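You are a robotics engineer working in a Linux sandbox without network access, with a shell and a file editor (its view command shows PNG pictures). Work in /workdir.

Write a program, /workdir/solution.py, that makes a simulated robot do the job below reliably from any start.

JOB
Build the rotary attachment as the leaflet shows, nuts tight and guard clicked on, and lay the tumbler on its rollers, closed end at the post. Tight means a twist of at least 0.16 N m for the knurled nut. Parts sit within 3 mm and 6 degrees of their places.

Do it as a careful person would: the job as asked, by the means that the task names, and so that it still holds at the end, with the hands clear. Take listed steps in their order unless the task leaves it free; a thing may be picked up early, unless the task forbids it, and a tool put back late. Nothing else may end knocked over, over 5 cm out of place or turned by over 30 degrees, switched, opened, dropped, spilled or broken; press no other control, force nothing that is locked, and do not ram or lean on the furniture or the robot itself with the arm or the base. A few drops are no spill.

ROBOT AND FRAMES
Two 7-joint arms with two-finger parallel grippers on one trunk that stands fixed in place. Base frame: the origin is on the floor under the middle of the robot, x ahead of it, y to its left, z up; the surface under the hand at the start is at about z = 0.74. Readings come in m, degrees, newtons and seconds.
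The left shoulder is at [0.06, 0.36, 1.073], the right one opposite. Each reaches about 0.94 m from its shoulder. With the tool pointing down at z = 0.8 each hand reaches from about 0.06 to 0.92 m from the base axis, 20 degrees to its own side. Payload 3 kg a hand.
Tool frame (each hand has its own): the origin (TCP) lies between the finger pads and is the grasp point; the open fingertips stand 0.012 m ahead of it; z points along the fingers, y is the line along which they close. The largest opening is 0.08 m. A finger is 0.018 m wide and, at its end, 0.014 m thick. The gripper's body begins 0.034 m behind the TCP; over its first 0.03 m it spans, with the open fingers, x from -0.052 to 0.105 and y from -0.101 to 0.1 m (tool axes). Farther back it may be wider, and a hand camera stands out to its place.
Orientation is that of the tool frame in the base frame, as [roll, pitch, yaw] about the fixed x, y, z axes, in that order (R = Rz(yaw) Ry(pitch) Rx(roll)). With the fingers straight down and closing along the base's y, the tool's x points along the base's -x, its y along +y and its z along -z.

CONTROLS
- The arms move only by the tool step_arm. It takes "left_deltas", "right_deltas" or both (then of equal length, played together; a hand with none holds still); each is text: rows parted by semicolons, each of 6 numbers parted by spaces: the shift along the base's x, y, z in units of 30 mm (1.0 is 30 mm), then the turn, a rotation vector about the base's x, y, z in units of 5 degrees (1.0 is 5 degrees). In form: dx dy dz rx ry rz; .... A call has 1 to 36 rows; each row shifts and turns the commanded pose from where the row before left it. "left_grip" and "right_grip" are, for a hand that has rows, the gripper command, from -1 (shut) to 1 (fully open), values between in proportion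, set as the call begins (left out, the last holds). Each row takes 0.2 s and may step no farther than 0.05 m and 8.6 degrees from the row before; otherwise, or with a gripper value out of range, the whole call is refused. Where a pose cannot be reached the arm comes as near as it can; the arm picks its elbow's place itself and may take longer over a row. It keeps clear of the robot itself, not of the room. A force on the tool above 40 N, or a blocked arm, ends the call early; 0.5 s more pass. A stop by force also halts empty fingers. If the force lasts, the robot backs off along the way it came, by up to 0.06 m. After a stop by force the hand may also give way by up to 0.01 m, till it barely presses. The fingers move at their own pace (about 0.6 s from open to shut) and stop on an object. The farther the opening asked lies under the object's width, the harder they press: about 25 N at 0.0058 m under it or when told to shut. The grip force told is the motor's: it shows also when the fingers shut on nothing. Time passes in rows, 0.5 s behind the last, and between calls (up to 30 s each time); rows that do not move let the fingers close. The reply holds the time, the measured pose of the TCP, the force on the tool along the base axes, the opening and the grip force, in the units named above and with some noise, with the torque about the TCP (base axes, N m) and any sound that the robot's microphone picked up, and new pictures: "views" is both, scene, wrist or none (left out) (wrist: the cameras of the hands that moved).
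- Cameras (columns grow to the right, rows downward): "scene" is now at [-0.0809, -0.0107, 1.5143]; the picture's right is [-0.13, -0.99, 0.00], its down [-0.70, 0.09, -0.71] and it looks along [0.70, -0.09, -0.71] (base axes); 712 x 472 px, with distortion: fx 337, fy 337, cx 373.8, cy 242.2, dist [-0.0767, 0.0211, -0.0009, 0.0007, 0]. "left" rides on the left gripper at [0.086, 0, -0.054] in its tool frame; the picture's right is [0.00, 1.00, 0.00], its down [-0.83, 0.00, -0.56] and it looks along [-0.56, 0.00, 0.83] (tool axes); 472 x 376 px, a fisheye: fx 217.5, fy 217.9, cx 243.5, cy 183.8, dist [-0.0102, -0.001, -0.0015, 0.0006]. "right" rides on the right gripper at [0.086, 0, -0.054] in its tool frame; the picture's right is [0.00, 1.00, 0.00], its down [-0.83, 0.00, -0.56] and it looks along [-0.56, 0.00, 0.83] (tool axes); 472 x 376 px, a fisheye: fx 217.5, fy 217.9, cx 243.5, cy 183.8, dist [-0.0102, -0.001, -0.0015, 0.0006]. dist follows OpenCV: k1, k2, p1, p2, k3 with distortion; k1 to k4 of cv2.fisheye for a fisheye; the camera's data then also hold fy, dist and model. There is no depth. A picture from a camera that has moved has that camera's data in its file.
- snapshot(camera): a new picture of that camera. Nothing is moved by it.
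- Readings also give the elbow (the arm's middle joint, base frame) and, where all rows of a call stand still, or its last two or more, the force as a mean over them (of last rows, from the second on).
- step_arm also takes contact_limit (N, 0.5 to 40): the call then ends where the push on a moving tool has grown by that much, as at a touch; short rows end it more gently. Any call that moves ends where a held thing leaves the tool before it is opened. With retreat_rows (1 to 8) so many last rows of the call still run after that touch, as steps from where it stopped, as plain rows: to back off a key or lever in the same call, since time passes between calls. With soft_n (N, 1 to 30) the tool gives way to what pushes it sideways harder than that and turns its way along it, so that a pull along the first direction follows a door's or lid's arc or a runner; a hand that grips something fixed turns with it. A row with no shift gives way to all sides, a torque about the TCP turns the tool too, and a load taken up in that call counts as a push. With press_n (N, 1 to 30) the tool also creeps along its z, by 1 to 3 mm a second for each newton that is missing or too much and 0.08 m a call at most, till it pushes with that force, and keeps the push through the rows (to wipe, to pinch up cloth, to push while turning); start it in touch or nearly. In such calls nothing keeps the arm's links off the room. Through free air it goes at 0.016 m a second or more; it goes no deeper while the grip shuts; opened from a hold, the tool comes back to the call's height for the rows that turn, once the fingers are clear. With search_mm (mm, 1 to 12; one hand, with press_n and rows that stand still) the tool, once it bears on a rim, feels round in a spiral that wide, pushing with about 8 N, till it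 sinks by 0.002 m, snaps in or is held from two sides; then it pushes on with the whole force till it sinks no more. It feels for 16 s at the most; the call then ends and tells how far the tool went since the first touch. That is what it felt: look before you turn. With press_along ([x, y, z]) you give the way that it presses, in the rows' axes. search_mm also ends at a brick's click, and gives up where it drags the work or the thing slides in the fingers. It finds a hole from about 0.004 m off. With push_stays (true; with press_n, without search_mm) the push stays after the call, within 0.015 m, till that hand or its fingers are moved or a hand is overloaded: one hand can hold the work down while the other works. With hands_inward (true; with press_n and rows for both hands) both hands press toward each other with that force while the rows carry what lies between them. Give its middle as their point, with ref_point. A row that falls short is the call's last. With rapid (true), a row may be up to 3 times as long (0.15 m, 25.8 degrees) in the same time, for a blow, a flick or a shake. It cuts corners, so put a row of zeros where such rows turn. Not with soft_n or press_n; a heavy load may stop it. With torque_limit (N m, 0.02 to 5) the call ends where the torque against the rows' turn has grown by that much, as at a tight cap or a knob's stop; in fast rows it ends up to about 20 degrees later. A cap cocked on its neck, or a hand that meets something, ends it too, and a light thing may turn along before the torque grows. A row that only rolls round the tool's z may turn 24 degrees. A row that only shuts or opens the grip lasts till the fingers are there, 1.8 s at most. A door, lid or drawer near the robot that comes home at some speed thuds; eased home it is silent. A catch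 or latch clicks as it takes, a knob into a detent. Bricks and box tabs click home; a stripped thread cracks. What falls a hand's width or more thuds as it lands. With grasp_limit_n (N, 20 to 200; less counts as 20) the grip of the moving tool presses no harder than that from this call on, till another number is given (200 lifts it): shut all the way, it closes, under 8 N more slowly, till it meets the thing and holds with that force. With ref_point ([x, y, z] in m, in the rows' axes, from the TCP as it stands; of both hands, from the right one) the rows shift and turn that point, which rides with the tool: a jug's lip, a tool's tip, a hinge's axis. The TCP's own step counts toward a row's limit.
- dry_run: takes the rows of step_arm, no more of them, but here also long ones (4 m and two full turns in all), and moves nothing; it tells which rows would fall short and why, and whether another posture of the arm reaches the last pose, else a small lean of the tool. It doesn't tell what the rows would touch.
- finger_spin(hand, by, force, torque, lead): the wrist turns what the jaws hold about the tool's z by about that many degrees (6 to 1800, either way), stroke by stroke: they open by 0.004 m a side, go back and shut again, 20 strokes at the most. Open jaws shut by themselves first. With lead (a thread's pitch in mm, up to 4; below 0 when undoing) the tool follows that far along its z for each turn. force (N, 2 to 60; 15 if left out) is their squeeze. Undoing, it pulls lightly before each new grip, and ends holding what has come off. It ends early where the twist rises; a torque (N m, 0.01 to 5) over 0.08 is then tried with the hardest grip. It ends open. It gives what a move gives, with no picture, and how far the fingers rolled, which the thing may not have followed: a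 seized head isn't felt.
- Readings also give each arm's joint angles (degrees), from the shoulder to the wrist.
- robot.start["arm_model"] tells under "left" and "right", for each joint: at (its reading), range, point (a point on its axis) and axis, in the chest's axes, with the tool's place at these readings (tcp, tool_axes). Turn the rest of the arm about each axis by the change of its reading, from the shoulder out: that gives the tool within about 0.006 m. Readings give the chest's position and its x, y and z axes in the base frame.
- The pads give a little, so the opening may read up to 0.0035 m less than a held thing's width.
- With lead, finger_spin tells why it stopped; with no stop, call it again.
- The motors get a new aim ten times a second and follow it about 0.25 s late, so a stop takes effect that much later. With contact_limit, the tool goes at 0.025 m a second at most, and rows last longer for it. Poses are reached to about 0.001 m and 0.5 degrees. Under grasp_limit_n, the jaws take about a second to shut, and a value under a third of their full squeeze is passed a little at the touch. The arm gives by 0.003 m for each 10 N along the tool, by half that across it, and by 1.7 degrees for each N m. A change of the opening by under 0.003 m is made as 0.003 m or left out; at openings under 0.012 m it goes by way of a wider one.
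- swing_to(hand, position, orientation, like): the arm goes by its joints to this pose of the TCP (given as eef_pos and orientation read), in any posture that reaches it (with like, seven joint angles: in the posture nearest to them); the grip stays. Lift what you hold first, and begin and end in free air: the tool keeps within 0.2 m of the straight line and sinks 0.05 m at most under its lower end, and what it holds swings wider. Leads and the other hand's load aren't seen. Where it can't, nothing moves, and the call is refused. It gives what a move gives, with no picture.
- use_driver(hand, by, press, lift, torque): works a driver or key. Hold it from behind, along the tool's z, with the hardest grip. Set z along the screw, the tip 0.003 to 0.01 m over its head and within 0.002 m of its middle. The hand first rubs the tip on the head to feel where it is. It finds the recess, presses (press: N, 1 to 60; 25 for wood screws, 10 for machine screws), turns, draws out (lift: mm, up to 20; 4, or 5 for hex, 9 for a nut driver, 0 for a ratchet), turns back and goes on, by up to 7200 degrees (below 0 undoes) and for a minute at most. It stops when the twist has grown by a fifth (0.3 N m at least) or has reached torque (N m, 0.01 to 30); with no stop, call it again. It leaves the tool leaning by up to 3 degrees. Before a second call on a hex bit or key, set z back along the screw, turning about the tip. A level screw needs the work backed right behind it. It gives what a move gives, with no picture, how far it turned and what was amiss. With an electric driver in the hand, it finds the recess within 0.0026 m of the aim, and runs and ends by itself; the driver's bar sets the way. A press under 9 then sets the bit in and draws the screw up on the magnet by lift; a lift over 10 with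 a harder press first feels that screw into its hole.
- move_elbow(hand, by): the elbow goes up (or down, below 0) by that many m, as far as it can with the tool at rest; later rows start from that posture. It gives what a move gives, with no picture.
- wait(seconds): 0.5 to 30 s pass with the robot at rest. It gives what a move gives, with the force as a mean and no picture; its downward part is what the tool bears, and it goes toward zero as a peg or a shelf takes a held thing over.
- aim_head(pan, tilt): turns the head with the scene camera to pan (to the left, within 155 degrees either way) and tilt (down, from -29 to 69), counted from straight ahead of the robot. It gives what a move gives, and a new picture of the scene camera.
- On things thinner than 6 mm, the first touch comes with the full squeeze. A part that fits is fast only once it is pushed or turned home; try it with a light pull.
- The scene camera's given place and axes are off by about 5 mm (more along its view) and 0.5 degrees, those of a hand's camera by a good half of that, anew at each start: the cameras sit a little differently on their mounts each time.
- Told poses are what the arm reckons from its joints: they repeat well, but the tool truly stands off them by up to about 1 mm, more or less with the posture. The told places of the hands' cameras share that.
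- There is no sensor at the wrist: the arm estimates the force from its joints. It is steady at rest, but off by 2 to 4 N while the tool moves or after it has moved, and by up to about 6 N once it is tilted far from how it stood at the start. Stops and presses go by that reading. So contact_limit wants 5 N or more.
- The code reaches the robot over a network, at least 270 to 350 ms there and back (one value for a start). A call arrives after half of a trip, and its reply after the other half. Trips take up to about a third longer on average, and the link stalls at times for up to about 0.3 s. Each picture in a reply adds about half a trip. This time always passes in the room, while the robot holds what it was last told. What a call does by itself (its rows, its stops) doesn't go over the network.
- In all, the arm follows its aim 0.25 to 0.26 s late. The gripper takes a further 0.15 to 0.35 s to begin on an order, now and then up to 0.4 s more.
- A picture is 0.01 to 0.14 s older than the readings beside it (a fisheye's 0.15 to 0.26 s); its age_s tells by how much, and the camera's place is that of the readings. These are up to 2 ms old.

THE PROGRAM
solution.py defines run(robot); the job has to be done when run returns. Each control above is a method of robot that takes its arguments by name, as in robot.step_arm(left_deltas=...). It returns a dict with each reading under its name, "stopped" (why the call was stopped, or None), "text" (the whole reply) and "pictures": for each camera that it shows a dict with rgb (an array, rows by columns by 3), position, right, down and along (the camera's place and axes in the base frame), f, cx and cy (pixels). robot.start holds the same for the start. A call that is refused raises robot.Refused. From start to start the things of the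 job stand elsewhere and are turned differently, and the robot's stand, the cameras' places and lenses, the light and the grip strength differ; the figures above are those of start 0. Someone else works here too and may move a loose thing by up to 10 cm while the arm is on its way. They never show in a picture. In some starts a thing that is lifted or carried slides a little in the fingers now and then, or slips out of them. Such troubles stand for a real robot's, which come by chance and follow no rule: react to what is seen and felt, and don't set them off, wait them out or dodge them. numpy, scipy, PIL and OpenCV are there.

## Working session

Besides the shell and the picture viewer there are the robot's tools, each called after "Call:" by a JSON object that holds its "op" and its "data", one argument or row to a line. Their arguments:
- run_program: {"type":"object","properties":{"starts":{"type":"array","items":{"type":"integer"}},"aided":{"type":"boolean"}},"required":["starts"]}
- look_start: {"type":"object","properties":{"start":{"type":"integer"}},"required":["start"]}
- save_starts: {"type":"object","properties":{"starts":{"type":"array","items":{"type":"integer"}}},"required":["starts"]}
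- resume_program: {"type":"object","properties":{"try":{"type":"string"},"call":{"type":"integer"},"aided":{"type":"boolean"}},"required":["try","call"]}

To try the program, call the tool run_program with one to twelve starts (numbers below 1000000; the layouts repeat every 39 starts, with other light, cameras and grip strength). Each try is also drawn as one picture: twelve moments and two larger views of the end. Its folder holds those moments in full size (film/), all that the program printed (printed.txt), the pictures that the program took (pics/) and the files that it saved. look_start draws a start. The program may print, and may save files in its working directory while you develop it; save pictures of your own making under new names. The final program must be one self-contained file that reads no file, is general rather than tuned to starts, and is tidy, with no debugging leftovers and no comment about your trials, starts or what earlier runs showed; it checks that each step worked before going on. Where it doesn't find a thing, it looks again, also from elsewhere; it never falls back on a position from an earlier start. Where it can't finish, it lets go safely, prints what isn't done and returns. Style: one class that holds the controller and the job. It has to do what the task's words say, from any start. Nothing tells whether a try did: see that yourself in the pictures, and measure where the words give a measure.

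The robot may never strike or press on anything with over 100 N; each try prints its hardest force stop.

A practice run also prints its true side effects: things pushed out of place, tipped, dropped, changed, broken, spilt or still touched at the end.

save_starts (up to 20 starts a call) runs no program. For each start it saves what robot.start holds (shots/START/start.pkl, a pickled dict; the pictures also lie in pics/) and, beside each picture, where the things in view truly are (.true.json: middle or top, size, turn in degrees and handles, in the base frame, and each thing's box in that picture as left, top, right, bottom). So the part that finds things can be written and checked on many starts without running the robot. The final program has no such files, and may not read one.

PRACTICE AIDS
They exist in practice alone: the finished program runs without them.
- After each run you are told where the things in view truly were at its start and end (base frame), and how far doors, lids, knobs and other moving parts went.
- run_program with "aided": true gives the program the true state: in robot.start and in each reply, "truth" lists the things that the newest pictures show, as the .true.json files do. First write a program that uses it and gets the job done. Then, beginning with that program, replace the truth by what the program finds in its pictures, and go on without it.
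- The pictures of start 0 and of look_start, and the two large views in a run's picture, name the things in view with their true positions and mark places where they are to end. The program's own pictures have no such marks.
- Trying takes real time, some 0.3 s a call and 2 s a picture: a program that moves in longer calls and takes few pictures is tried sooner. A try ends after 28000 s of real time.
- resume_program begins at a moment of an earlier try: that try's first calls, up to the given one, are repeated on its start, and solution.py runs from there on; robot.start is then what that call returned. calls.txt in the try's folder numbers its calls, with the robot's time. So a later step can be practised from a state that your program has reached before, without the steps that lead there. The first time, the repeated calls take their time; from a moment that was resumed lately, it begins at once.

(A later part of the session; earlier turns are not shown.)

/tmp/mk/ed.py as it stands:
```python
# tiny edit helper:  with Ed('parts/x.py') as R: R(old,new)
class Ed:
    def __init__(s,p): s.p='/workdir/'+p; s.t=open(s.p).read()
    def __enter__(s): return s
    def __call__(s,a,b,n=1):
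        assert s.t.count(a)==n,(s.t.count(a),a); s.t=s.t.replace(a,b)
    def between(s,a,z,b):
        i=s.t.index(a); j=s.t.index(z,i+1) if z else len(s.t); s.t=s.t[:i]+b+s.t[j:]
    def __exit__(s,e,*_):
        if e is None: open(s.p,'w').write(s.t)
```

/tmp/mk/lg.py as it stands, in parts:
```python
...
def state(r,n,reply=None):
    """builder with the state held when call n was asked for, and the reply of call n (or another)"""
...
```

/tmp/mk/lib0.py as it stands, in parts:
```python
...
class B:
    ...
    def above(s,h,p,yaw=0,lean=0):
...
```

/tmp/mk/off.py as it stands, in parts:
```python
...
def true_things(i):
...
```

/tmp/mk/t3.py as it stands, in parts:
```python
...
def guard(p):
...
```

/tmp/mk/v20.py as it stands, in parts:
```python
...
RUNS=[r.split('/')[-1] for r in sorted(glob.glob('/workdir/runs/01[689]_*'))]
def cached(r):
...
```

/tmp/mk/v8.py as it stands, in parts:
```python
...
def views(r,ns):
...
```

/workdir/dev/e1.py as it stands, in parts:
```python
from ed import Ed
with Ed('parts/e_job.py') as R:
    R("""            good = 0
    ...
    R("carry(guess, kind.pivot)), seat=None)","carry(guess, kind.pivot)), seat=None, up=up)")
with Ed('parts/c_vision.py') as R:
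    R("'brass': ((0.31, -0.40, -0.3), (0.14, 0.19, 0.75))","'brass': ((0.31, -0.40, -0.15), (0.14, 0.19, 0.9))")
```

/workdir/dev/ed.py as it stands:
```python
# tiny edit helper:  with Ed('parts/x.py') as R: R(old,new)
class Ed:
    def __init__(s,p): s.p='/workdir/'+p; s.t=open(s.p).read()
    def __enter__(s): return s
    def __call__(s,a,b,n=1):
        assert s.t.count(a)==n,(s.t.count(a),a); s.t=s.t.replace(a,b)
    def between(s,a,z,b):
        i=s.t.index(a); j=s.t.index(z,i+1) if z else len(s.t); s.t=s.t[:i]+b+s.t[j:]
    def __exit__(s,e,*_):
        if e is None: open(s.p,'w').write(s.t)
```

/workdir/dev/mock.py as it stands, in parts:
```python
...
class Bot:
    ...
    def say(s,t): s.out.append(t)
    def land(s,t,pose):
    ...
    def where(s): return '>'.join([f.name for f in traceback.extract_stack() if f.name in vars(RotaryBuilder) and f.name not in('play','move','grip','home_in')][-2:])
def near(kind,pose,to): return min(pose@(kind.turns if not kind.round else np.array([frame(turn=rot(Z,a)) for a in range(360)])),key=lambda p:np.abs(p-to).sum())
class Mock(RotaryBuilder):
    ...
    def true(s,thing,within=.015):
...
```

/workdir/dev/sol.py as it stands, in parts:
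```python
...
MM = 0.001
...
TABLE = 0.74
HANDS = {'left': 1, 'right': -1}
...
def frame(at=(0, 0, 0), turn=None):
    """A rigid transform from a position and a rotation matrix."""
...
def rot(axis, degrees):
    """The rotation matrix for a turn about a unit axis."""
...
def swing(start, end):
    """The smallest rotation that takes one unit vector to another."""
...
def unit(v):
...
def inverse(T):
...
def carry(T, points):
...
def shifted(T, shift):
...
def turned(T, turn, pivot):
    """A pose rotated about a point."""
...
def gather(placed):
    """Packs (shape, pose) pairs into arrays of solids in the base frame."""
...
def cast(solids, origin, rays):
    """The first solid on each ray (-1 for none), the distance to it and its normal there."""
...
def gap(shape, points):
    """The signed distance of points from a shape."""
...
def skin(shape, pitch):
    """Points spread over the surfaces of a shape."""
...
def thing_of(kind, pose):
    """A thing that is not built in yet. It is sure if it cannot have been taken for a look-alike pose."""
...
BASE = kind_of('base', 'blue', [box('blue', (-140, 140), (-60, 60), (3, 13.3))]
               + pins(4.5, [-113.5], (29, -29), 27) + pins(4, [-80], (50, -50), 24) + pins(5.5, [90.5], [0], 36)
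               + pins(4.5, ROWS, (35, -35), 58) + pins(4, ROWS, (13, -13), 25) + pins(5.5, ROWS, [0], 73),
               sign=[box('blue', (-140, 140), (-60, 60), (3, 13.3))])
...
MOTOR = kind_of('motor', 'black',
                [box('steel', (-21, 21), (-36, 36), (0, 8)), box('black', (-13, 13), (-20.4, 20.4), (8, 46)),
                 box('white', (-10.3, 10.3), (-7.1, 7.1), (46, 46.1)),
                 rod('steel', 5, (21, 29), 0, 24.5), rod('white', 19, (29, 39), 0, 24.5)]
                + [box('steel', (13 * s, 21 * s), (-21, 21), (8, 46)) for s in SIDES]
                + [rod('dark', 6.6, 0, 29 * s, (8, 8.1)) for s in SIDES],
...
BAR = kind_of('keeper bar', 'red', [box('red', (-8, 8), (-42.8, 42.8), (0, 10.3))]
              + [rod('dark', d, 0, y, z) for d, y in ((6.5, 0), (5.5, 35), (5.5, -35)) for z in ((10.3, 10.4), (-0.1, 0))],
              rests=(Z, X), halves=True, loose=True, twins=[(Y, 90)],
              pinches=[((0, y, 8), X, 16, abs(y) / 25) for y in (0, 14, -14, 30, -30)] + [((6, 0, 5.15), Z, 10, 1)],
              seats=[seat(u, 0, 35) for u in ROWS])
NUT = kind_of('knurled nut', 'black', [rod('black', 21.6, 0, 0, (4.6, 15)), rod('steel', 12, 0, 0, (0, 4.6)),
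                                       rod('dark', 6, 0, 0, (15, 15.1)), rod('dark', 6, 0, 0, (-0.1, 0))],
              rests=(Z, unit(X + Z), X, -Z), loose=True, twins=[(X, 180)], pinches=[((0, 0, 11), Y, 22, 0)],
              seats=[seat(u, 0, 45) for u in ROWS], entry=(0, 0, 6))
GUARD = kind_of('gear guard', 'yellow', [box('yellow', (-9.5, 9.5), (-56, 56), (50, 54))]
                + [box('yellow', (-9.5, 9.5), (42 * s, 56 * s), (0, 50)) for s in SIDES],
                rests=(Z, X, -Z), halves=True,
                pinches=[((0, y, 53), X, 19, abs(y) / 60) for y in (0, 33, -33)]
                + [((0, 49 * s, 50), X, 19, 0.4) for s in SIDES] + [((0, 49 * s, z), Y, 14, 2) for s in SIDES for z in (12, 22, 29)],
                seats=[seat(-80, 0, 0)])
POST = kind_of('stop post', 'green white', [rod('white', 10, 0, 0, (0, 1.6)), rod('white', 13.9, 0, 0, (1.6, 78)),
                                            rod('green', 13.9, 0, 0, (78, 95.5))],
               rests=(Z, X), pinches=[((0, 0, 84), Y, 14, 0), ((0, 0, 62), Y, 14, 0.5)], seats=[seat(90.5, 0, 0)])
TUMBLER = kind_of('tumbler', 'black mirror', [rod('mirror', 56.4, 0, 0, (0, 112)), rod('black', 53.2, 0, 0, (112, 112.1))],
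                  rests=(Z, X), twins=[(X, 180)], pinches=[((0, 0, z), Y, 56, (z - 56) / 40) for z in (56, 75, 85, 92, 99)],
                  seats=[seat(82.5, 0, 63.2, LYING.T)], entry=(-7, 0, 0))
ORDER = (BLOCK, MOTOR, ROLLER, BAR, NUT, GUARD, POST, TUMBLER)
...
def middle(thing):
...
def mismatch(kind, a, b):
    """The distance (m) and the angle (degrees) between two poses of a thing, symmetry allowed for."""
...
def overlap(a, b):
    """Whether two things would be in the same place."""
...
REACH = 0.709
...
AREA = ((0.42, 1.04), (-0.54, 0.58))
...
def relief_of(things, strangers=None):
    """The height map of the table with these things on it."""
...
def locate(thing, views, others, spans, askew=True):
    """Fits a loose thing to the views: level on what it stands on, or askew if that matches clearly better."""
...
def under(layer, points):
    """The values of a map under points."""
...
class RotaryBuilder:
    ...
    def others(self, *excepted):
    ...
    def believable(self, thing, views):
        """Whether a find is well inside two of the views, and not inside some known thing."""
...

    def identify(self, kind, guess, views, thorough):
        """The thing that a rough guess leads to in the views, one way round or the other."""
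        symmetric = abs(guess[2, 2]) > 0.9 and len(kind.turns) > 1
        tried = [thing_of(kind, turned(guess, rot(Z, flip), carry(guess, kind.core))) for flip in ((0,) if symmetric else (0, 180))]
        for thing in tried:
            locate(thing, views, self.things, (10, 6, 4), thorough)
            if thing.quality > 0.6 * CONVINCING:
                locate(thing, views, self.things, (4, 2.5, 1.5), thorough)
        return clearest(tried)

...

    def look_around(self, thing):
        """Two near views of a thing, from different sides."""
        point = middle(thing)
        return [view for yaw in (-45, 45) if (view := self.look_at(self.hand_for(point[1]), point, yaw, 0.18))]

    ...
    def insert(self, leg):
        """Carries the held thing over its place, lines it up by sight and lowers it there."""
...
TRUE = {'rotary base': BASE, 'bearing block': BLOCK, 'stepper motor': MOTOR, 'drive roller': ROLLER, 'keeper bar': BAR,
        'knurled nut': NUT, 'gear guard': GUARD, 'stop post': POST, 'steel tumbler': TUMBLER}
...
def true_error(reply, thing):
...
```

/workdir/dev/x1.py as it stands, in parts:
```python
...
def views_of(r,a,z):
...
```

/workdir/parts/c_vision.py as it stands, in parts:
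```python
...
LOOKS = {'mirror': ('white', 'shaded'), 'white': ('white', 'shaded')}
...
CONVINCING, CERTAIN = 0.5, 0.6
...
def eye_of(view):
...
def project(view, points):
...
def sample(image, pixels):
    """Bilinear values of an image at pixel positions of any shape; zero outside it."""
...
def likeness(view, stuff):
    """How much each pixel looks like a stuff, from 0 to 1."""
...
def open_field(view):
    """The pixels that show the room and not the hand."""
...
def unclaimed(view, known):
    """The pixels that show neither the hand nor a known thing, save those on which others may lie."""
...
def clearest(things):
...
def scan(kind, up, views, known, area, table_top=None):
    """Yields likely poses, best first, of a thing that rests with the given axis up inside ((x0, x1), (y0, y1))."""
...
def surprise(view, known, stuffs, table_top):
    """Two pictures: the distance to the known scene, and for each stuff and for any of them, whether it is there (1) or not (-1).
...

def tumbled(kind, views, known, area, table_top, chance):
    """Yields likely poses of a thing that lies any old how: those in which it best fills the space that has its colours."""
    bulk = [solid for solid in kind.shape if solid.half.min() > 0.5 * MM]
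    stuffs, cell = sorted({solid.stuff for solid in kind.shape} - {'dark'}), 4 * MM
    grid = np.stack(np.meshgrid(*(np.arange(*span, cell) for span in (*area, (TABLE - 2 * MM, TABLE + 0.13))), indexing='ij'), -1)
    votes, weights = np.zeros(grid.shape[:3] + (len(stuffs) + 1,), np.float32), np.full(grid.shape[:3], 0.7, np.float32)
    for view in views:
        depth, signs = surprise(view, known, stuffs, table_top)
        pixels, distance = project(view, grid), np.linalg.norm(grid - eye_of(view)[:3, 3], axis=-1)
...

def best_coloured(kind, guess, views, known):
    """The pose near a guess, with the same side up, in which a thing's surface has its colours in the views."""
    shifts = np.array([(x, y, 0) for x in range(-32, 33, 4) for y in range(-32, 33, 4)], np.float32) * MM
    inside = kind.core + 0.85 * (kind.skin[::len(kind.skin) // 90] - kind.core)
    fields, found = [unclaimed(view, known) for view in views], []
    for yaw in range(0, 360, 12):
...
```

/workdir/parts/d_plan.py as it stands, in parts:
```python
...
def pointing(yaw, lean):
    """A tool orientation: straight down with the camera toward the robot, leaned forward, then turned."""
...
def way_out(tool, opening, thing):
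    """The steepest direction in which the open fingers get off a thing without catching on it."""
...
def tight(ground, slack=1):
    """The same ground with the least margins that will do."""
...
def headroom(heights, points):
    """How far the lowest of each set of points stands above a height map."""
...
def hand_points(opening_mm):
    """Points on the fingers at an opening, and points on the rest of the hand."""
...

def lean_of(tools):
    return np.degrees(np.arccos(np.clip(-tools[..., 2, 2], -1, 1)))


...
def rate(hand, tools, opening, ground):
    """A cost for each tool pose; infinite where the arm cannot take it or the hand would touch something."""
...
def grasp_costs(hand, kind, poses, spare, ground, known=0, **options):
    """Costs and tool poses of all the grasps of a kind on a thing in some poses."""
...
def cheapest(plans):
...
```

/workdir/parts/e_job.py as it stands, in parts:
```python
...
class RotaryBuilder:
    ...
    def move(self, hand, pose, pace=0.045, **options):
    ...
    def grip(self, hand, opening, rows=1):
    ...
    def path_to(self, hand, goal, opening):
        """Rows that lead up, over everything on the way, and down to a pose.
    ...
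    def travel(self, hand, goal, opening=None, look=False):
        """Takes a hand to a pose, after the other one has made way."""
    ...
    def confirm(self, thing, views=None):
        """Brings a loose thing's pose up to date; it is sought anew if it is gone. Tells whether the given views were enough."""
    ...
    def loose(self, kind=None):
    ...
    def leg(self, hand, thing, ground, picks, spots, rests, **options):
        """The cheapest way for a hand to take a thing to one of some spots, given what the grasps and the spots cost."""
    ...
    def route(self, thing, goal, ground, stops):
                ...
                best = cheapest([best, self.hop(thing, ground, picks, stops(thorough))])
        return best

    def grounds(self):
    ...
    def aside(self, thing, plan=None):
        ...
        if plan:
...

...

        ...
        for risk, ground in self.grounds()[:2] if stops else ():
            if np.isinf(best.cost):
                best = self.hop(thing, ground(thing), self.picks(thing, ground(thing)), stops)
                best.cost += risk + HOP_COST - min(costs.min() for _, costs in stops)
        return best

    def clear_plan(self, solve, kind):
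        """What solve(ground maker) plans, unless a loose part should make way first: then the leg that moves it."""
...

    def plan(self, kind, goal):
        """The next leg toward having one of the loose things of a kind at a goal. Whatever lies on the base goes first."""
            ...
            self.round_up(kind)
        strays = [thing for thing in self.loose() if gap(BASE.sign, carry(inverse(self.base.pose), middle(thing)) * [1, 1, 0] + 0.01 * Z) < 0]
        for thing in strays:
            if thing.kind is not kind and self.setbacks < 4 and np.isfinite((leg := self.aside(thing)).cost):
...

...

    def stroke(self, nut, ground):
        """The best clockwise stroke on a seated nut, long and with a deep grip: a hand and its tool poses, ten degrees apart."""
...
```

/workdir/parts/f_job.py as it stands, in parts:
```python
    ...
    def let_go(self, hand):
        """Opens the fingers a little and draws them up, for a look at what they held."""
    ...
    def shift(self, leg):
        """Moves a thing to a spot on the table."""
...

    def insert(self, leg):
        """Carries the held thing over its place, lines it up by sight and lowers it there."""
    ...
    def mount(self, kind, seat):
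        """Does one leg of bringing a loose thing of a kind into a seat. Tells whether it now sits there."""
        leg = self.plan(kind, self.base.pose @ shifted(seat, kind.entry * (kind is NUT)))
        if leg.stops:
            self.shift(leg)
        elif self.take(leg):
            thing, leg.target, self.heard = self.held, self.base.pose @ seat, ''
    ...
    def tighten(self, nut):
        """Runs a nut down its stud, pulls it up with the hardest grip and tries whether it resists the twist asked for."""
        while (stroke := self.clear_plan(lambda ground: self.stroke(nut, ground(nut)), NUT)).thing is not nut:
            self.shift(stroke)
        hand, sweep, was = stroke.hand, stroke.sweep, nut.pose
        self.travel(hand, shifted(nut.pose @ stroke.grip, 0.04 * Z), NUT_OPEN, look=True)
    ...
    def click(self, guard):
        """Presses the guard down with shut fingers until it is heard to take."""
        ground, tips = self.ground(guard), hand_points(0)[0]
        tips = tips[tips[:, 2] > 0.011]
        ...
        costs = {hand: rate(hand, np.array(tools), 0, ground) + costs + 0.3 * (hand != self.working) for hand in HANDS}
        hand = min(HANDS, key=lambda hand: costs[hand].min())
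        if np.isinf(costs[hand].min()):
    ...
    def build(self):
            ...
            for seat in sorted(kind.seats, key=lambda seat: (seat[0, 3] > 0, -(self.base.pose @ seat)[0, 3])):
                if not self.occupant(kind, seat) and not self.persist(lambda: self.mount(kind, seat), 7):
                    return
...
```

```bash
cd /workdir && python3 - <<'E'
import sys; sys.path.insert(0,'dev')
from ed import Ed
with Ed('parts/c_vision.py') as R:
    R.between('def tumbled(','def best_coloured(','''def coloured_space(grid, stuffs, views, known, table_top):
    """For each point of a grid, from -1 to 1: whether the views show an unknown thing of each stuff there, and of any of them."""
    votes, weights = np.zeros(grid.shape[:3] + (len(stuffs) + 1,), np.float32), np.full(grid.shape[:3], 0.7, np.float32)
    for view in views:
        depth, signs = surprise(view, known, stuffs, table_top)
        pixels, distance = project(view, grid), np.linalg.norm(grid - eye_of(view)[:3, 3], axis=-1)
        weight = sample(open_field(view), pixels) * (distance < sample(depth, pixels)) * np.minimum(2, (0.25 / distance) ** 2)
        votes += weight[..., None] * sample(signs, pixels)
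        weights += weight
    votes /= weights[..., None]
    votes[~under(table_top, grid) | (grid[..., 2] < TABLE)] = -1
    return votes


def tumbled(kind, views, known, area, desk, table_top, chance):
    """Yields likely poses of a thing that lies any old how: those in which it best fills the space that has its colours."""
    stuffs, cell = sorted({solid.stuff for solid in kind.shape} - {'dark'}), 4 * MM
    grid = np.stack(np.meshgrid(*(np.arange(*span, cell) for span in (*area, (TABLE - 2 * MM, TABLE + 0.13))), indexing='ij'), -1)
    votes = coloured_space(grid, stuffs, views, known, table_top)
    inner = [(point, stuffs.index(solid.stuff)) for solid in kind.shape if solid.half.min() > 0.5 * MM
             for point in skin([Record(**{**vars(solid), 'half': solid.half - np.minimum(0.3 * solid.half, 3 * MM)})], 3 * MM)]
    points, layers = (np.array(column) for column in zip(*(inner[i] for i in chance.choice(len(inner), 90))))
    points -= kind.middle
    telling = votes[..., -1] + votes[..., -1 if kind is TUMBLER else stuffs.index(kind.stuffs[0])]
    seeds = ndimage.gaussian_filter(np.maximum(telling, 0), np.clip(kind.radius / 0.02, 1, 2)) * (0.3 + 0.7 * under(desk, grid))
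    while seeds.max() > 0.08:
        seed, turns = grid.reshape(-1, 3)[seeds.argmax()], Rotation.random(5000, chance).as_matrix()
        places = seed - np.einsum('nij,nj->ni', turns, chance.choice(points, len(turns)))
        for wobble in np.geomspace(1, 0.1, 9):
            cells = np.round((points @ turns.transpose(0, 2, 1) + places[:, None] - grid[0, 0, 0]) / cell).astype(int)
            cells = tuple(np.moveaxis(np.clip(cells, 0, np.array(seeds.shape) - 1), -1, 0))
            best = np.argsort(-(votes[(*cells, layers)] + votes[(*cells, -1)]).sum(1))[:40].repeat(40)
            pose = frame(places[best[0]] - turns[best[0]] @ kind.middle, turns[best[0]])
            steps = wobble * chance.normal(size=(len(best), 6)) * chance.random((len(best), 1))
            turns, places = Rotation.from_rotvec(0.5 * steps[:, :3]).as_matrix() @ turns[best], places[best] + 0.012 * steps[:, 3:]
        yield pose
        seeds[np.linalg.norm(grid - seed, axis=-1) < kind.radius + 0.03] *= 0.55


''')
with Ed('parts/e_job.py') as R:
    R.between('''    def identify(self''','''    def look_around(self''','''    def identify(self, kind, guesses, views, thorough):
        """The thing that the best of some rough guesses leads to in the views."""
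        tried = [thing_of(kind, guess) for guess in guesses]
        for thing in tried:
            locate(thing, views, self.things, (10, 6, 4), thorough)
            if thing.quality > 0.6 * CONVINCING:
                locate(thing, views, self.things, (4, 2.5, 1.5), thorough)
        return clearest(tried)

    def seek(self, kind, views, wanted, area=AREA, thorough=False):
        """Up to so many things of a kind that these views show and that are not known yet, best first."""
        def either_way(guess):
            symmetric = abs(guess[2, 2]) > 0.9 and len(kind.turns) > 1
            return [guess] + [turned(guess, rot(Z, 180), carry(guess, kind.core))] * (not symmetric)

        def keep(thing, up, doubt):
            thing.quality, thing.up = thing.quality - doubt, up
            if self.believable(thing, views) and all(other.quality < thing.quality for other in found if overlap(thing, other)):
                found[:] = [other for other in found if not overlap(thing, other)] + [thing]

        def enough(things):
            return sum(thing.quality > CERTAIN for thing in things) >= wanted

        found = []
        for up in kind.rests:
            for rank, guess in enumerate(itertools.islice(scan(kind, up, views, self.things, area, self.table_top), wanted + 4)):
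                best = self.identify(kind, either_way(guess), views, thorough)
                if kind is MOTOR and rank < 3 and best.quality < CERTAIN:
                    guess = best_coloured(kind, guess, views, self.things)
                    best = clearest([best, self.identify(kind, either_way(guess), views, thorough)])
                keep(best, up, 0.04 * (up is not kind.rests[0]))
                if enough(thing for thing in found if thing.up is up):
                    break
            if enough(found) and not (kind.loose or thorough):
                break
        if thorough and not enough(found):
            for guess in itertools.islice(tumbled(kind, views, self.things, area, self.desk, self.table_top, self.chance), 8):
                keep(self.identify(kind, [guess, *(guess @ twin for twin in kind.twins)], views, True), None, 0.02)
                if enough(found):
                    break
        return sorted(found, key=lambda thing: -thing.quality)[:wanted]

''')
E
./build.sh; cd dev; cat v20.py | head -20; cat > y1.py <<'E'
# seek() on the views after slips
from x1 import *
import sol,time
def case(r,a,z,kind):
    V=[v for v in views_of(r,a,z)]; b=state(r,z,z); b.chance=np.random.default_rng(0); TT=[t for v in V for t in v.truth if sol.TRUE.get(t['name']) is kind]
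    t0=time.process_time(); F=b.seek(kind,V,1,thorough=True)
    print(r[4:],a,z,len(V),kind.name,['q%.2f '%t.quality+sol.true_error({'truth':TT[-len(kind.seats):]},t) for t in F],'%.1fs'%(time.process_time()-t0))
if __name__=='__main__':
    case('022_start144',62,70,TUMBLER); case('022_start144',74,76,TUMBLER); case('022_start144',187,197,BAR);case('022_start144',198,201,BAR); case('022_start131',383,386,POST)
E
OMP_NUM_THREADS=1 python3 y1.py
```

```text
# cache calibrated survey views of all logged runs
from ev import *
import sol,pickle
RUNS=[r.split('/')[-1] for r in sorted(glob.glob('/workdir/runs/01[689]_*'))]
def cached(r):
    f='/tmp/sv_%s.pkl'%r
    if not os.path.exists(f):
        b=survey(r,False)
        for v in b.V: v.likeness={}; v.floor=None
        for t in b.things: vars(t).pop('relief',None)
        open(f,'wb').write(sol._dumps((b.V,b.things,b.table_top,b.desk)))
    b=RotaryBuilder(Fake); b.V,b.things,b.table_top,b.desk=sol._U(open(f,'rb')).load(); b.base=b.things[0]; return b
if __name__=='__main__':
    for r in RUNS[int(sys.argv[1])::2]:
        b=cached(r); tm=[t for t in true_things(int(r.split('start')[1])) if t.kind is MOTOR][0]; out=[]
        known=[t for t in b.things if any(t.kind is k for k in (BASE,LEAFLET,TRAY,ROLLER,TUMBLER))]
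        for st in (['black'],['black','white']):
            MOTOR.stuffs=st
            E=[(np.linalg.norm(carry(g,MOTOR.core)-carry(tm.pose,MOTOR.core))*1000,min(mismatch(MOTOR,g@w,tm.pose)[1] for w in (np.eye(4),MOTOR.twins[0]))) for g in itertools.islice(scan(MOTOR,Z,b.V,known,AREA,b.table_top),5)]
            i=int(np.argmin([e[0] for e in E])); out.append('#%d %.0fmm %.0fdeg'%(i,*E[i]))
start144 62 70 8 tumbler [] 5.7s
start144 74 76 3 tumbler ['q0.62 err [ 0.6 -1.3  0.2] yaw -166.7/14.0 tilt 90.0/90'] 2.5s
start144 187 197 9 keeper bar ['q0.56 err [-2.2 -1.6  1.8] yaw 111.6/-95.0 tilt 58.3/51'] 9.1s
start144 198 201 4 keeper bar ['q0.65 err [-3.7 -0.5  3. ] yaw -133.9/-95.0 tilt 65.2/51'] 3.8s
start131 383 386 4 stop post ['q0.60 err [ 0.4 -0.7 -1.1] yaw 165.8/57.0 tilt 38.2/37'] 2.9s
```

```bash
cd /workdir/dev; cat > y3.py <<'E'
# tumbled() on survey views: remove one thing, look for it
from v20 import *
import collections
S=collections.defaultdict(list)
for r in RUNS[int(sys.argv[1])::4][:6]:
    b=cached(r); T=true_things(int(r.split('start')[1])); al=list(b.things)
    for kind in ORDER:
        for t in [t for t in al if t.kind is kind][:1]:
            b.things=b.others(t) if 0 else [u for u in al if u is not t]; near=middle(t)+[.03,-.04,0]
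            area=np.clip([(near[i]-.18,near[i]+.18) for i in (0,1)],*np.transpose(AREA)[...,None]); res='--'
            for i,g in enumerate(itertools.islice(tumbled(kind,b.V,b.things,area,b.desk,b.table_top,b.chance),4)):
                d0,a0=min((mismatch(kind,g@w,t.pose) for w in [np.eye(4)]+kind.twins),key=lambda e:e[1])
                if d0<.04:
                    f=b.identify(kind,[g]+[g@w for w in kind.twins],b.V,True); d,a=mismatch(kind,f.pose,t.pose)
                    res='#%d %.0f/%.0f>%.0f/%.0f q%.2f'%(i,d0*1e3,a0,d*1e3,a,f.quality)
                    if d<.004 and a<8: break
            S[kind.name].append(res)
for k,v in S.items(): print(k[-7:],' | '.join(v))
E
export OMP_NUM_THREADS=1; (python3 y3.py 0 > /tmp/y30.txt 2>&1 &) ; python3 y3.py 1; sleep 15; cat /tmp/y30.txt
```

```text
g block #0 3/3>0/0 q0.78 | #0 6/12>0/0 q0.74 | #0 2/17>0/0 q0.75 | #0 3/10>0/0 q0.77 | #0 4/13>0/0 q0.78 | #0 4/16>0/0 q0.73
motor #3 7/145>16/151 q0.26 | #3 8/122>26/178 q0.29 | #2 13/93>10/103 q0.28 | #3 17/149>15/133 q0.28 | #2 14/148>1/180 q0.53 | #1 17/115>14/90 q0.46
roller #0 3/1>1/1 q0.81 | #0 1/3>1/1 q0.81 | #0 3/3>1/0 q0.81 | #0 2/1>0/1 q0.82 | #0 2/1>1/1 q0.82 | #0 4/1>1/1 q0.79
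per bar #0 3/17>0/0 q0.85 | #0 1/14>0/0 q0.84 | #0 3/9>0/0 q0.79 | #0 1/26>0/0 q0.82 | #0 1/1>0/0 q0.87 | #3 2/2>0/0 q0.85
led nut #1 3/60>0/0 q0.79 | #0 2/59>0/0 q0.80 | #0 3/67>0/0 q0.83 | #0 4/71>0/0 q0.83 | #3 2/81>1/0 q0.88 | #0 2/70>0/0 q0.83
r guard #0 2/2>0/0 q0.76 | #0 3/4>0/0 q0.81 | #0 3/3>0/0 q0.77 | #0 3/3>0/0 q0.80 | #0 2/2>0/0 q0.78 | #0 1/1>0/0 q0.77
op post #0 10/21>0/0 q0.80 | #0 6/10>0/0 q0.81 | #0 3/5>0/0 q0.80 | #0 7/8>0/0 q0.82 | #0 11/21>0/0 q0.81 | #0 9/14>0/0 q0.80
tumbler -- | #2 34/54>26/90 q0.16 | -- | -- | #3 30/34>22/152 q0.40 | --
g block #0 1/5>0/0 q0.73 | #0 3/4>0/0 q0.75 | #0 3/2>0/0 q0.74 | #0 4/2>0/0 q0.66 | #0 3/65>0/0 q0.80 | #0 1/7>0/0 q0.71
motor #3 11/143>2/180 q0.48 | #3 16/116>13/90 q0.46 | #3 10/130>1/180 q0.47 | #3 9/135>1/180 q0.45 | #3 6/123>8/118 q0.48 | #3 14/143>13/180 q0.26
roller #0 1/1>1/0 q0.82 | #0 0/3>1/1 q0.79 | #0 2/1>1/1 q0.80 | #0 2/1>1/0 q0.81 | #0 3/2>1/0 q0.83 | #0 2/2>1/0 q0.81
per bar #1 1/15>0/0 q0.86 | #0 3/20>0/0 q0.88 | #0 4/3>0/0 q0.84 | #1 1/18>0/0 q0.80 | #0 4/1>0/4 q0.91 | #0 3/20>0/0 q0.85
led nut #2 4/78>3/48 q0.69 | #2 2/63>3/49 q0.70 | #1 3/80>1/0 q0.84 | #3 4/74>3/51 q0.70 | #2 2/66>0/0 q0.84 | #0 2/56>0/0 q0.81
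r guard #0 5/3>0/0 q0.78 | #0 3/3>0/0 q0.78 | #0 2/2>0/0 q0.79 | #0 1/3>0/0 q0.81 | #0 1/2>0/0 q0.82 | #0 2/2>0/0 q0.84
op post #0 8/11>0/0 q0.78 | #0 6/9>0/0 q0.84 | #0 5/8>0/0 q0.78 | #0 9/13>0/0 q0.76 | #0 6/6>0/0 q0.81 | #0 6/10>0/0 q0.78
tumbler #2 27/33>27/25 q0.39 | -- | #2 39/50>37/90 q0.20 | #2 38/34>67/180 q0.23 | -- | --
```

```bash
cd /workdir/dev; cat > y4.py <<'E'
from x1 import *
import sol
from scipy import ndimage
r,a,z='022_start144',62,70; V=views_of(r,a,z); b=state(r,z,z); kind=TUMBLER
grid=np.stack(np.meshgrid(*(np.arange(*s,.004) for s in (*AREA,(TABLE-.002,TABLE+.13))),indexing='ij'),-1)
v=coloured_space(grid,['black','mirror'],V,b.things,b.table_top)
ims=[np.uint8(np.clip(255*ndimage.gaussian_filter(np.maximum(v[...,i],0),2).max(2),0,255))[::-1,::-1] for i in (0,1,2)]
ims.append(np.uint8(np.clip((under(relief_of(b.things,b.strangers),grid[:,:,0])-TABLE)*2500,0,255))[::-1,::-1])
cv2.imwrite('m.png',cv2.resize(np.vstack([np.hstack(ims[:2]),np.hstack(ims[2:])]),None,fx=1.6,fy=1.6))
for g in itertools.islice(tumbled(kind,V,b.things,AREA,b.desk,b.table_top,np.random.default_rng(0)),8): print(np.round(carry(g,kind.middle)*1000),g[:3,2].round(1))
E
python3 y4.py
```

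```text
[ 866. -256.  791.] [ 0.4 -0.7 -0.6]
[1000.  140.  767.] [-1. -0.  0.]
[ 866. -253.  791.] [ 0.4 -0.7 -0.6]
[ 996. -243.  783.] [ 0.9  0.1 -0.5]
[674. 334. 913.] [-0. -0. -1.]
[980. 139. 769.] [ 1.  -0.  -0.1]
[869. 183. 926.] [-0.3 -0.2 -0.9]
[ 864. -257.  792.] [ 0.3 -0.7 -0.6]
```

View /workdir/dev/m.png

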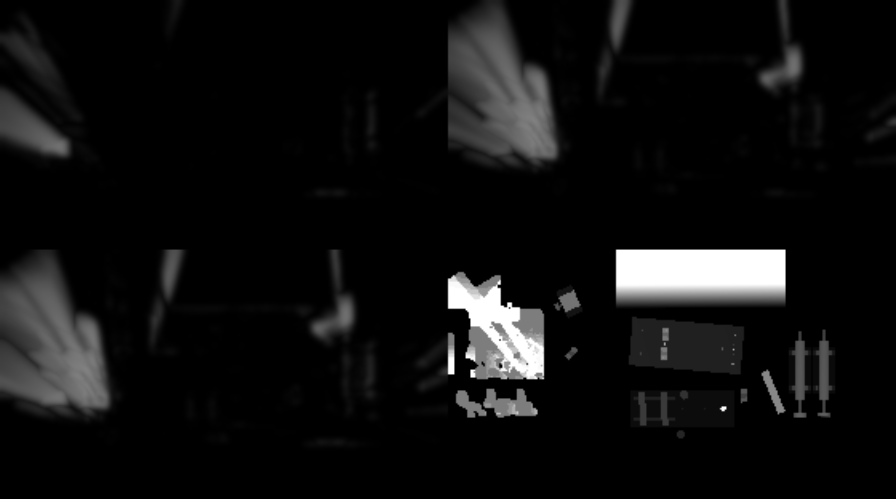

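```bash
cd /workdir && python3 - <<'E'
import sys; sys.path.insert(0,'dev')
from ed import Ed
with Ed('parts/c_vision.py') as R:
    R('''LOOKS = {'mirror': ('white', 'shaded'), 'white': ('white', 'shaded')}
''','')
    R('''    'shaded': ((0.06, -0.06, -0.3), (0.075, 0.085, 0.5)),
    'table': ((-0.11''','''    'pale': ((0.035, -0.05, 0.25), (0.08, 0.085, 0.8)),
    'table': ((-0.11''')
    R('''    """How much each pixel looks like a stuff, from 0 to 1."""''','''    """How much each pixel looks like a stuff, from 0 to 1. Polished steel shows the table from the side and is pale from above."""''')
    R('''        view.likeness[stuff] = 1 / (1 + (far / 1.8) ** 3)
''','''        view.likeness[stuff] = np.maximum(1 / (1 + (far / 1.8) ** 3), likeness(view, 'pale') if stuff == 'mirror' else 0)
''')
    R('''    likes = [np.max([likeness(view, name) for name in LOOKS.get(stuff, [stuff])], 0) for stuff in stuffs]
''','''    likes = [likeness(view, 'pale' if stuff in ('mirror', 'white') else stuff) for stuff in stuffs]
''')
    R('''            votes += weight * sample(likeness(view, stuff), pixels).min(0)''','''            votes += weight * sample(likeness(view, 'pale' if stuff == 'mirror' else stuff), pixels).min(0)''')
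    R.between('def best_coloured(',None,'''def best_coloured(kind, guess, views, known, turns, shifts):
    """Poses near a guess, after one of some turns and one of some shifts each: first those whose surfaces have their colours."""
    inside = kind.core + 0.85 * (kind.skin[::len(kind.skin) // 90] - kind.core)
    fields, found = [unclaimed(view, known) for view in views], []
    for turn in turns:
        pose, tallies = turned(guess, turn, carry(guess, kind.core)), {}
        solids = gather([(kind.shape, pose)])
        for view, field in zip(views, fields):
            eye = eye_of(view)[:3, 3]
            rays = unit(carry(pose, inside) - eye)
            index, distance, _ = cast(solids, eye, rays)
            for stuff in set(solids.stuff[index[index >= 0]]) - {'dark'}:
                points = (eye + rays * distance[:, None])[(index >= 0) & (solids.stuff[index] == stuff)]
                pixels = project(view, points + shifts[:, None])
                weight = sample(field, pixels) * (0.25 / distance.min()) ** 2
                hits = weight * sample(likeness(view, stuff), pixels)
                tallies[stuff] = tallies.get(stuff, 0) + np.array([hits.sum(1), weight.sum(1)])
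        score = np.prod([0.1 + hits / (count + 2) for hits, count in tallies.values()], 0) ** (1 / len(tallies))
        found.append((score.max(), shifted(pose, shifts[score.argmax()])))
    return [pose for _, pose in sorted(found, key=lambda option: -option[0])]


def lattice(*reaches):
    """Shifts 4 mm apart, up to so many millimetres either way along each axis."""
    return np.array(list(itertools.product(*(range(-reach, reach + 1, 4) for reach in reaches)))) * MM


''')
with Ed('parts/e_job.py') as R:
    R('''                    guess = best_coloured(kind, guess, views, self.things)
''','''                    yaws = [rot(Z, yaw) for yaw in range(0, 360, 12)]
                    guess = best_coloured(kind, guess, views, self.things, yaws, lattice(32, 32, 0))[0]
''')
    R('''            for guess in itertools.islice(tumbled(kind, views, self.things, area, self.desk, self.table_top, self.chance), 8):
                keep(self.identify(kind, [guess, *(guess @ twin for twin in kind.twins)], views, True), None, 0.02)
''','''            for rank, guess in zip(range(8), tumbled(kind, views, self.things, area, self.desk, self.table_top, self.chance)):
                guesses = [guess, turned(guess, swing(guess[:3, 2], Z), carry(guess, kind.core))]
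                guesses += [pose @ twin for pose in guesses for twin in kind.twins]
                if kind is MOTOR and rank < 2:
                    nearest = sorted(views, key=lambda view: np.linalg.norm(eye_of(view)[:3, 3] - guess[:3, 3]))[:4]
                    turns = Rotation.random(600, self.chance).as_matrix()
                    guesses = best_coloured(kind, guess, nearest, self.things, turns, lattice(8, 8, 8))[:8]
                keep(self.identify(kind, guesses, views, True), None, 0.02)
''')
E
./build.sh; cd dev; cat > y5.py <<'E'
# any-pose branch of seek() alone on survey views
from v20 import *
sol.scan=lambda *a,**k: iter(())
for kind in (MOTOR,NUT):
  out=[]
  for r in RUNS[1::4][:6]:
    b=cached(r); t=[t for t in b.things if t.kind is kind][0]; b.things=b.others(t); near=middle(t)+[.03,-.04,0]; t0=time.process_time()
    F=b.seek(kind,b.V,1,np.clip([(near[i]-.18,near[i]+.18) for i in (0,1)],*np.transpose(AREA)[...,None]),True)
    out.append(' '.join('%.0f/%.0f q%.2f'%(mismatch(kind,f.pose,t.pose)[0]*1e3,mismatch(kind,f.pose,t.pose)[1],f.quality) for f in F)+' %.0fs'%(time.process_time()-t0))
  print(kind.name,out)
E
export OMP_NUM_THREADS=1; (python3 y5.py > /tmp/y5.txt 2>&1 &) ; python3 y1.py; sleep 100; cat /tmp/y5.txt
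```

```text
start144 62 70 8 tumbler ['q0.60 err [ 1.3 -1.9  0.1] yaw -166.2/14.0 tilt 90.0/90'] 1.5s
start144 74 76 3 tumbler ['q0.61 err [ 0.6 -1.2  0.1] yaw 10.9/14.0 tilt 90.0/90'] 1.0s
start144 187 197 9 keeper bar ['q0.59 err [-0.7 -0.8  0.3] yaw 88.7/-95.0 tilt 52.3/51'] 12.8s
start144 198 201 4 keeper bar ['q0.65 err [-3.7 -0.5  3. ] yaw -133.9/-95.0 tilt 65.2/51'] 4.1s
start131 383 386 4 stop post ['q0.60 err [ 0.4 -0.8 -1. ] yaw 82.2/57.0 tilt 38.2/37'] 3.5s
motor ['0/0 q0.74 11s', '0/0 q0.73 5s', '18/180 q0.71 6s', '18/180 q0.71 5s', '0/0 q0.76 5s', '18/180 q0.70 5s']
knurled nut ['0/0 q0.78 1s', '0/0 q0.77 1s', '0/0 q0.81 1s', '0/0 q0.82 1s', '1/0 q0.86 1s', '0/0 q0.81 1s']
```

```bash
cd /workdir
python3 - <<'E'
import sys; sys.path.insert(0,'dev')
from ed import Ed
with Ed('parts/d_plan.py') as R:
    R('''def lean_of(tools):''','''def touching(points, leans):
    """Tool poses in which the tips of the shut fingers rest on one of some points: for each point, each lean and many headings."""
    tips = hand_points(0)[0]
    tools = []
    for lean, yaw in itertools.product(leans, range(0, 360, 15)):
        spots = tips[tips[:, 2] > 0.011] @ pointing(yaw, lean).T
        tools.append(frame(-spots[spots[:, 2] < spots[:, 2].min() + 0.5 * MM].mean(0), pointing(yaw, lean)))
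    return np.array([shifted(tool, point) for point in points for tool in tools])


def lean_of(tools):''')
with Ed('parts/e_job.py') as R:
    R('''        if np.isinf(best.cost):
            raise RuntimeError(f'no hand has room for the {kind.name}')
        return best
''','''        return best
''')
    R('''        strays = [thing for thing in self.loose() if gap(BASE.sign, carry(inverse(self.base.pose), middle(thing)) * [1, 1, 0] + 0.01 * Z) < 0]
''','''        strays = self.strays()
''')
    R('''    def plan(self, kind, goal):''','''    def strays(self):
        """The loose things that lie on the base."""
        return [thing for thing in self.loose()
                if gap(BASE.sign, carry(inverse(self.base.pose), middle(thing)) * [1, 1, 0] + 0.01 * Z) < 0]

    def plan(self, kind, goal):''')
    R('''    def stroke(self, nut, ground):''','''    def tow(self, thing):
        """The best way to slide a thing to where it can be gripped, with shut fingertips on its top: a hand, its pose and a shift."""
        kind, ground, points = thing.kind, tight(self.ground(thing)), carry(thing.pose, thing.kind.skin)

        def buried(shift):
            return (points[:, 2] < under(ground.bare, points + shift) - 2 * MM).mean()

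        shifts = [length * rot(Z, heading)[0] for heading in range(0, 360, 20) for length in (0.025, 0.05, 0.09, 0.14)]
        shifts = np.array([shift for shift in shifts if under(self.desk, points + shift).mean() >= under(self.desk, points).mean()
                           and max(buried(share * shift) for share in np.linspace(0.1, 1, 10)) < buried(0) + 0.02] + [0.01 * X])
        ends = [shifted(thing.pose, shift - max(0, headroom(ground.bare, points + shift)) * Z) for shift in shifts]
        grasps = np.min([grasp_costs(hand, kind, ends, ground.spare, ground, tries=12)[0].min(1) for hand in HANDS], 0)
        crowd = under(cv2.GaussianBlur(np.minimum(ground.bare - TABLE, 0.07), (0, 0), 35), middle(thing) + shifts)
        merits = np.minimum(grasps, 15) + 300 * crowd + 10 * (shifts[:, 0] + np.linalg.norm(shifts, axis=1))
        tops = points[points[:, 2] > points[:, 2].max() - 1.5 * MM]
        tools, options = touching(tops[self.chance.permutation(len(tops))[:16]], (0, 15, 30, 45, -15, -30)), []
        for hand in HANDS:
            costs = rate(hand, tools, 0, ground) + 100 * np.linalg.norm((tools[:, :3, 3] - middle(thing))[:, :2], axis=1)
            for row in np.argsort(costs)[:min(60, np.isfinite(costs).sum())]:
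                track = np.array([shifted(tools[row], share * shift) for shift in shifts for share in (0.25, 0.5, 0.75, 1)])
                totals = rate(hand, track, 0, ground).reshape(-1, 4).mean(1) + merits + self.unrest * self.chance.random(len(shifts))
                options.append(Record(cost=0.3 * costs[row] + totals.min(), hand=hand, tool=tools[row], shift=shifts[totals.argmin()]))
        return cheapest(options)

    def stroke(self, nut, ground):''')
with Ed('parts/f_job.py') as R:
    R('''    def insert(self, leg):''','''    def drag(self, thing):
        """Slides a thing that cannot be gripped where it lies toward open ground."""
        self.confirm(thing)
        way = self.tow(thing) if any(other is thing for other in self.things) else cheapest(())
        if np.isfinite(way.cost):
            self.travel(way.hand, shifted(way.tool, 0.03 * Z), 0)
            self.grip(way.hand, 0)
            self.move(way.hand, shifted(way.tool, -0.008 * Z), 0.004, contact_limit=6)
            start = self.aims[way.hand]
            self.move(way.hand, shifted(start, way.shift), 0.006, contact_limit=16)
            thing.pose, thing.sure = shifted(thing.pose, (self.aims[way.hand] - start)[:3, 3]), False
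            self.let_go(way.hand)
            self.confirm(thing)

    def insert(self, leg):''')
    R('''        if leg.stops:
            self.shift(leg)
        elif''','''        if np.isinf(leg.cost) or (leg.ground.slack and self.setbacks in (5, 7)):
            stuck = self.strays() or self.loose(kind)
            self.drag(leg.thing if np.isfinite(leg.cost) else stuck[self.setbacks % len(stuck)])
            raise RuntimeError(f'no hand had room for the {kind.name}')
        if leg.stops:
            self.shift(leg)
        elif''')
    R('''        while (stroke := self.clear_plan(lambda ground: self.stroke(nut, ground(nut)), NUT)).thing is not nut:
            self.shift(stroke)
''','''        stroke = self.clear_plan(lambda ground: self.stroke(nut, ground(nut)), NUT)
        if np.isinf(stroke.cost):
            raise RuntimeError('no hand has room to turn the nut')
        if stroke.thing is not nut:
            self.shift(stroke)
            return False
''')
    R.between('''        ground, tips = self.ground(guard), hand_points(0)[0]''','''        hand = min(HANDS, key''','''        tools = touching([carry(guard.pose, np.array([across, 0, 52]) * MM) for across in (0, 3, -3, 6, -6)], (0, 10, 20, 30))
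        costs = lean_of(tools) / 20 + np.repeat([0, 0.3, 0.3, 0.6, 0.6], len(tools) // 5) + self.unrest * self.chance.random(len(tools))
        costs = {hand: rate(hand, tools, 0, self.ground(guard)) + costs + 0.3 * (hand != self.working) for hand in HANDS}
''')
    R('''self.mount(kind, seat), 7)''','''self.mount(kind, seat), 10)''')
E
./build.sh; sed -n 80,130p dev/mock.py | cut -c1-220
```

```text
    def view(s,hand): return Record(tool=s.tool(hand))
    def note(s,t):
        if isinstance(t,Exception) or not str(t).endswith(': done'): s.robot.say('*%s*'%t)
        if isinstance(t,ValueError): traceback.print_exc()
    def true(s,thing,within=.015):
        C=[u for u in s.robot.T if u.kind is thing.kind and mismatch(u.kind,u.pose,thing.pose)[0]<within]
        return min(C,key=lambda u:mismatch(u.kind,u.pose,thing.pose)[0]) if C else None
    def find_base(s,views): s.base=thing_of(BASE,s.robot.base.pose); s.things=[s.base]; return True
    def map_table(s,views): s.things+=[thing_of(u.kind,u.pose) for u in s.robot.T if u.kind is not BASE]; s.desk=s.table_top=s.robot.desk; s.fill_in(views)
    def recognise(s,thing,views):
        if u:=s.true(thing): thing.pose,thing.quality=near(u.kind,u.pose,thing.pose),.8
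        return bool(u)
    def seek(s,kind,views,wanted,area=None,thorough=False): return [thing_of(kind,u.pose) for u in s.robot.T if u.kind is kind and not any(t.kind is kind and mismatch(kind,t.pose,u.pose)[0]<.008 for t in s.things)][:want
    def sight_base(s,views,search=True):
        for t in s.seated(): t.pose=s.base.pose@t.seat
        return True
    def sight_held(s,view):
        t=s.held; u=s.robot.held[s.working]; t.pose=near(u.kind,u.pose,t.pose); t.in_hand=t.taken=inverse(view.tool)@t.pose
    def sits(s,thing,seat,views,within):
        thing.pose=s.base.pose@seat; return bool((u:=s.true(thing,within)) and u.seat is not None)
    def stroke(s,nut,g): s.last=super().stroke(nut,g); return s.last
    def twist(s,st,*a,**k):
        if st is not getattr(s,'told',None): s.told=st; s.robot.say('[%s%d %d z%.0f]'%(st.hand[0].upper(),lean(st.tools[0]),st.sweep,st.grip[2,3]*1000))
        return super().twist(st,*a,**k)
    def take(s,leg):
        s.robot.say('%s%s%s%d/%d(%.0f)'%(leg.thing.kind.name.split()[-1][:2],'~' if leg.rough else '>' if leg.stops else '',leg.hand[0].upper(),*map(lean,leg.tools[:2]),leg.cost)); return super().take(leg)
def trial(i,drops,seed=0):
    t0=time.process_time(); r=Bot(i,drops,seed+1000*i); b=Mock(r)
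    try: b.work()
    except Exception: r.say(traceback.format_exc())
    print('L%d d%d s%d cpu%.0f calls%d t%.0f'%(i,drops,seed,time.process_time()-t0,r.n,r.clock),' '.join(r.out).replace('*The attachment is built and the tumbler lies on its rollers.*','OK'),flush=True); return b
if __name__=='__main__':
    for a in sys.argv[2:]: trial(int(a)%39,int(sys.argv[1]),int(a)//39)
```

```bash
cd /workdir/dev && python3 - <<'E'
from ed import Ed
with Ed('dev/mock.py') as R:
    R('''    def stroke(s,nut,g):''','''    def tow(s,t):
        t0=time.process_time(); w=super().tow(t); u=s.true(t)
        s.robot.say('TOW(%s %.0fs)'%('%s%d %s'%(w.hand[0],lean(w.tool),np.round(w.shift[:2]*1000)) if np.isfinite(w.cost) else 'none',time.process_time()-t0))
        if np.isfinite(w.cost): s.robot.land(u,shifted(u.pose,w.shift))
        return w
    def stroke(s,nut,g):''')
    R("and not(u.kind is GUARD and 'click' in s.where()):","and not(u.kind is GUARD and 'click' in s.where()) and 'drag' not in s.where():")
E
export OMP_NUM_THREADS=1; (timeout 570 python3 mock.py 3 4 9 14 22 26 > /tmp/mk1.txt 2>&1 &); timeout 560 python3 mock.py 3 28 29 35 38 > /tmp/mk2.txt 2>&1; sleep 5; cat > mk.py <<'E'
import sys,re
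for l in open(sys.argv[1]) if len(sys.argv)<3 else [l for f in sys.argv[1:] for l in open(f)]:
    x=re.findall(r'(?:HIT|REACH|PINCH|TOW)\([^)]*\)',l); n=re.findall(r'\*([^*]*)\*',l); ok=l.strip().endswith('OK')
    if x or not ok: print(' '.join(l.split()[:6]),'OK' if ok else 'FAIL %s'%re.findall(r'DROP\([^)]*\)',l)[-1:],' '.join(x)[:230],list(dict.fromkeys(v[:40] for v in n if 'slipped' not in v))[:2] if not ok else '')
    else: print(l.split()[0],'ok',end='; ')
E
python3 mk.py /tmp/mk1.txt /tmp/mk2.txt
```

```text
L4 d3 s0 cpu45 calls388 t1018 OK TOW(l14 [-16.  89.] 0s) 
L9 d3 s0 cpu69 calls410 t1114 OK TOW(r0 [ -4. -25.] 0s) TOW(r0 [ -24. -138.] 0s) 
L14 d3 s0 cpu122 calls423 t1078 OK TOW(l14 [ 4. 25.] 0s) TOW(l14 [-4. 25.] 0s) TOW(l14 [ 4. 25.] 0s) TOW(l14 [-4. 25.] 0s) TOW(l29 [16. 89.] 0s) 
L22 d3 s0 cpu62 calls401 t1067 OK TOW(r0 [ 16. -89.] 0s) HIT(195 hand tumbler -5 put_away>let_go) 
L26 d3 s0 cpu68 calls436 t1145 OK TOW(r0 [-107.   90.] 1s) 
L28 d3 s0 cpu78 calls453 t1237 OK TOW(r0 [10.  0.] 1s) TOW(r0 [10.  0.] 1s) HIT(212 hand post -6 put_away>let_go) 
L29 d3 s0 cpu168 calls291 t822 FAIL ['DROP(nut up[-0.0, -0.0, -1.0] [747, 14, 761])'] TOW(none 0s) TOW(none 0s) TOW(none 0s) TOW(none 0s) TOW(none 0s) TOW(none 0s) TOW(none 0s) TOW(none 0s) TOW(none 0s) TOW(none 0s) TOW(none 0s) TOW(none 0s) TOW(none 0s) TOW(none 0s) ['no hand had room for the knurled nut', 'Not done: knurled nut not in place, gear']
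L35 d3 s0 cpu89 calls235 t640 FAIL ['DROP(bar up[1.0, 0.0, 0.0] [863, -34, 748])'] TOW(none 0s) TOW(none 0s) TOW(none 0s) TOW(none 0s) TOW(none 0s) TOW(none 0s) TOW(none 0s) TOW(none 0s) TOW(none 0s) TOW(none 0s) TOW(none 0s) ['no hand had room for the keeper bar', 'Not done: keeper bar not in place, knurl']
L38 d3 s0 cpu123 calls313 t908 FAIL ['DROP(nut up[1.0, 0.0, 0.0] [663, 94, 751])'] TOW(none 0s) TOW(none 0s) TOW(none 0s) TOW(none 0s) TOW(none 0s) TOW(none 0s) TOW(none 0s) TOW(none 0s) TOW(none 0s) TOW(none 0s) TOW(none 0s) ['no hand had room for the knurled nut', 'Not done: knurled nut not in place, gear']
```

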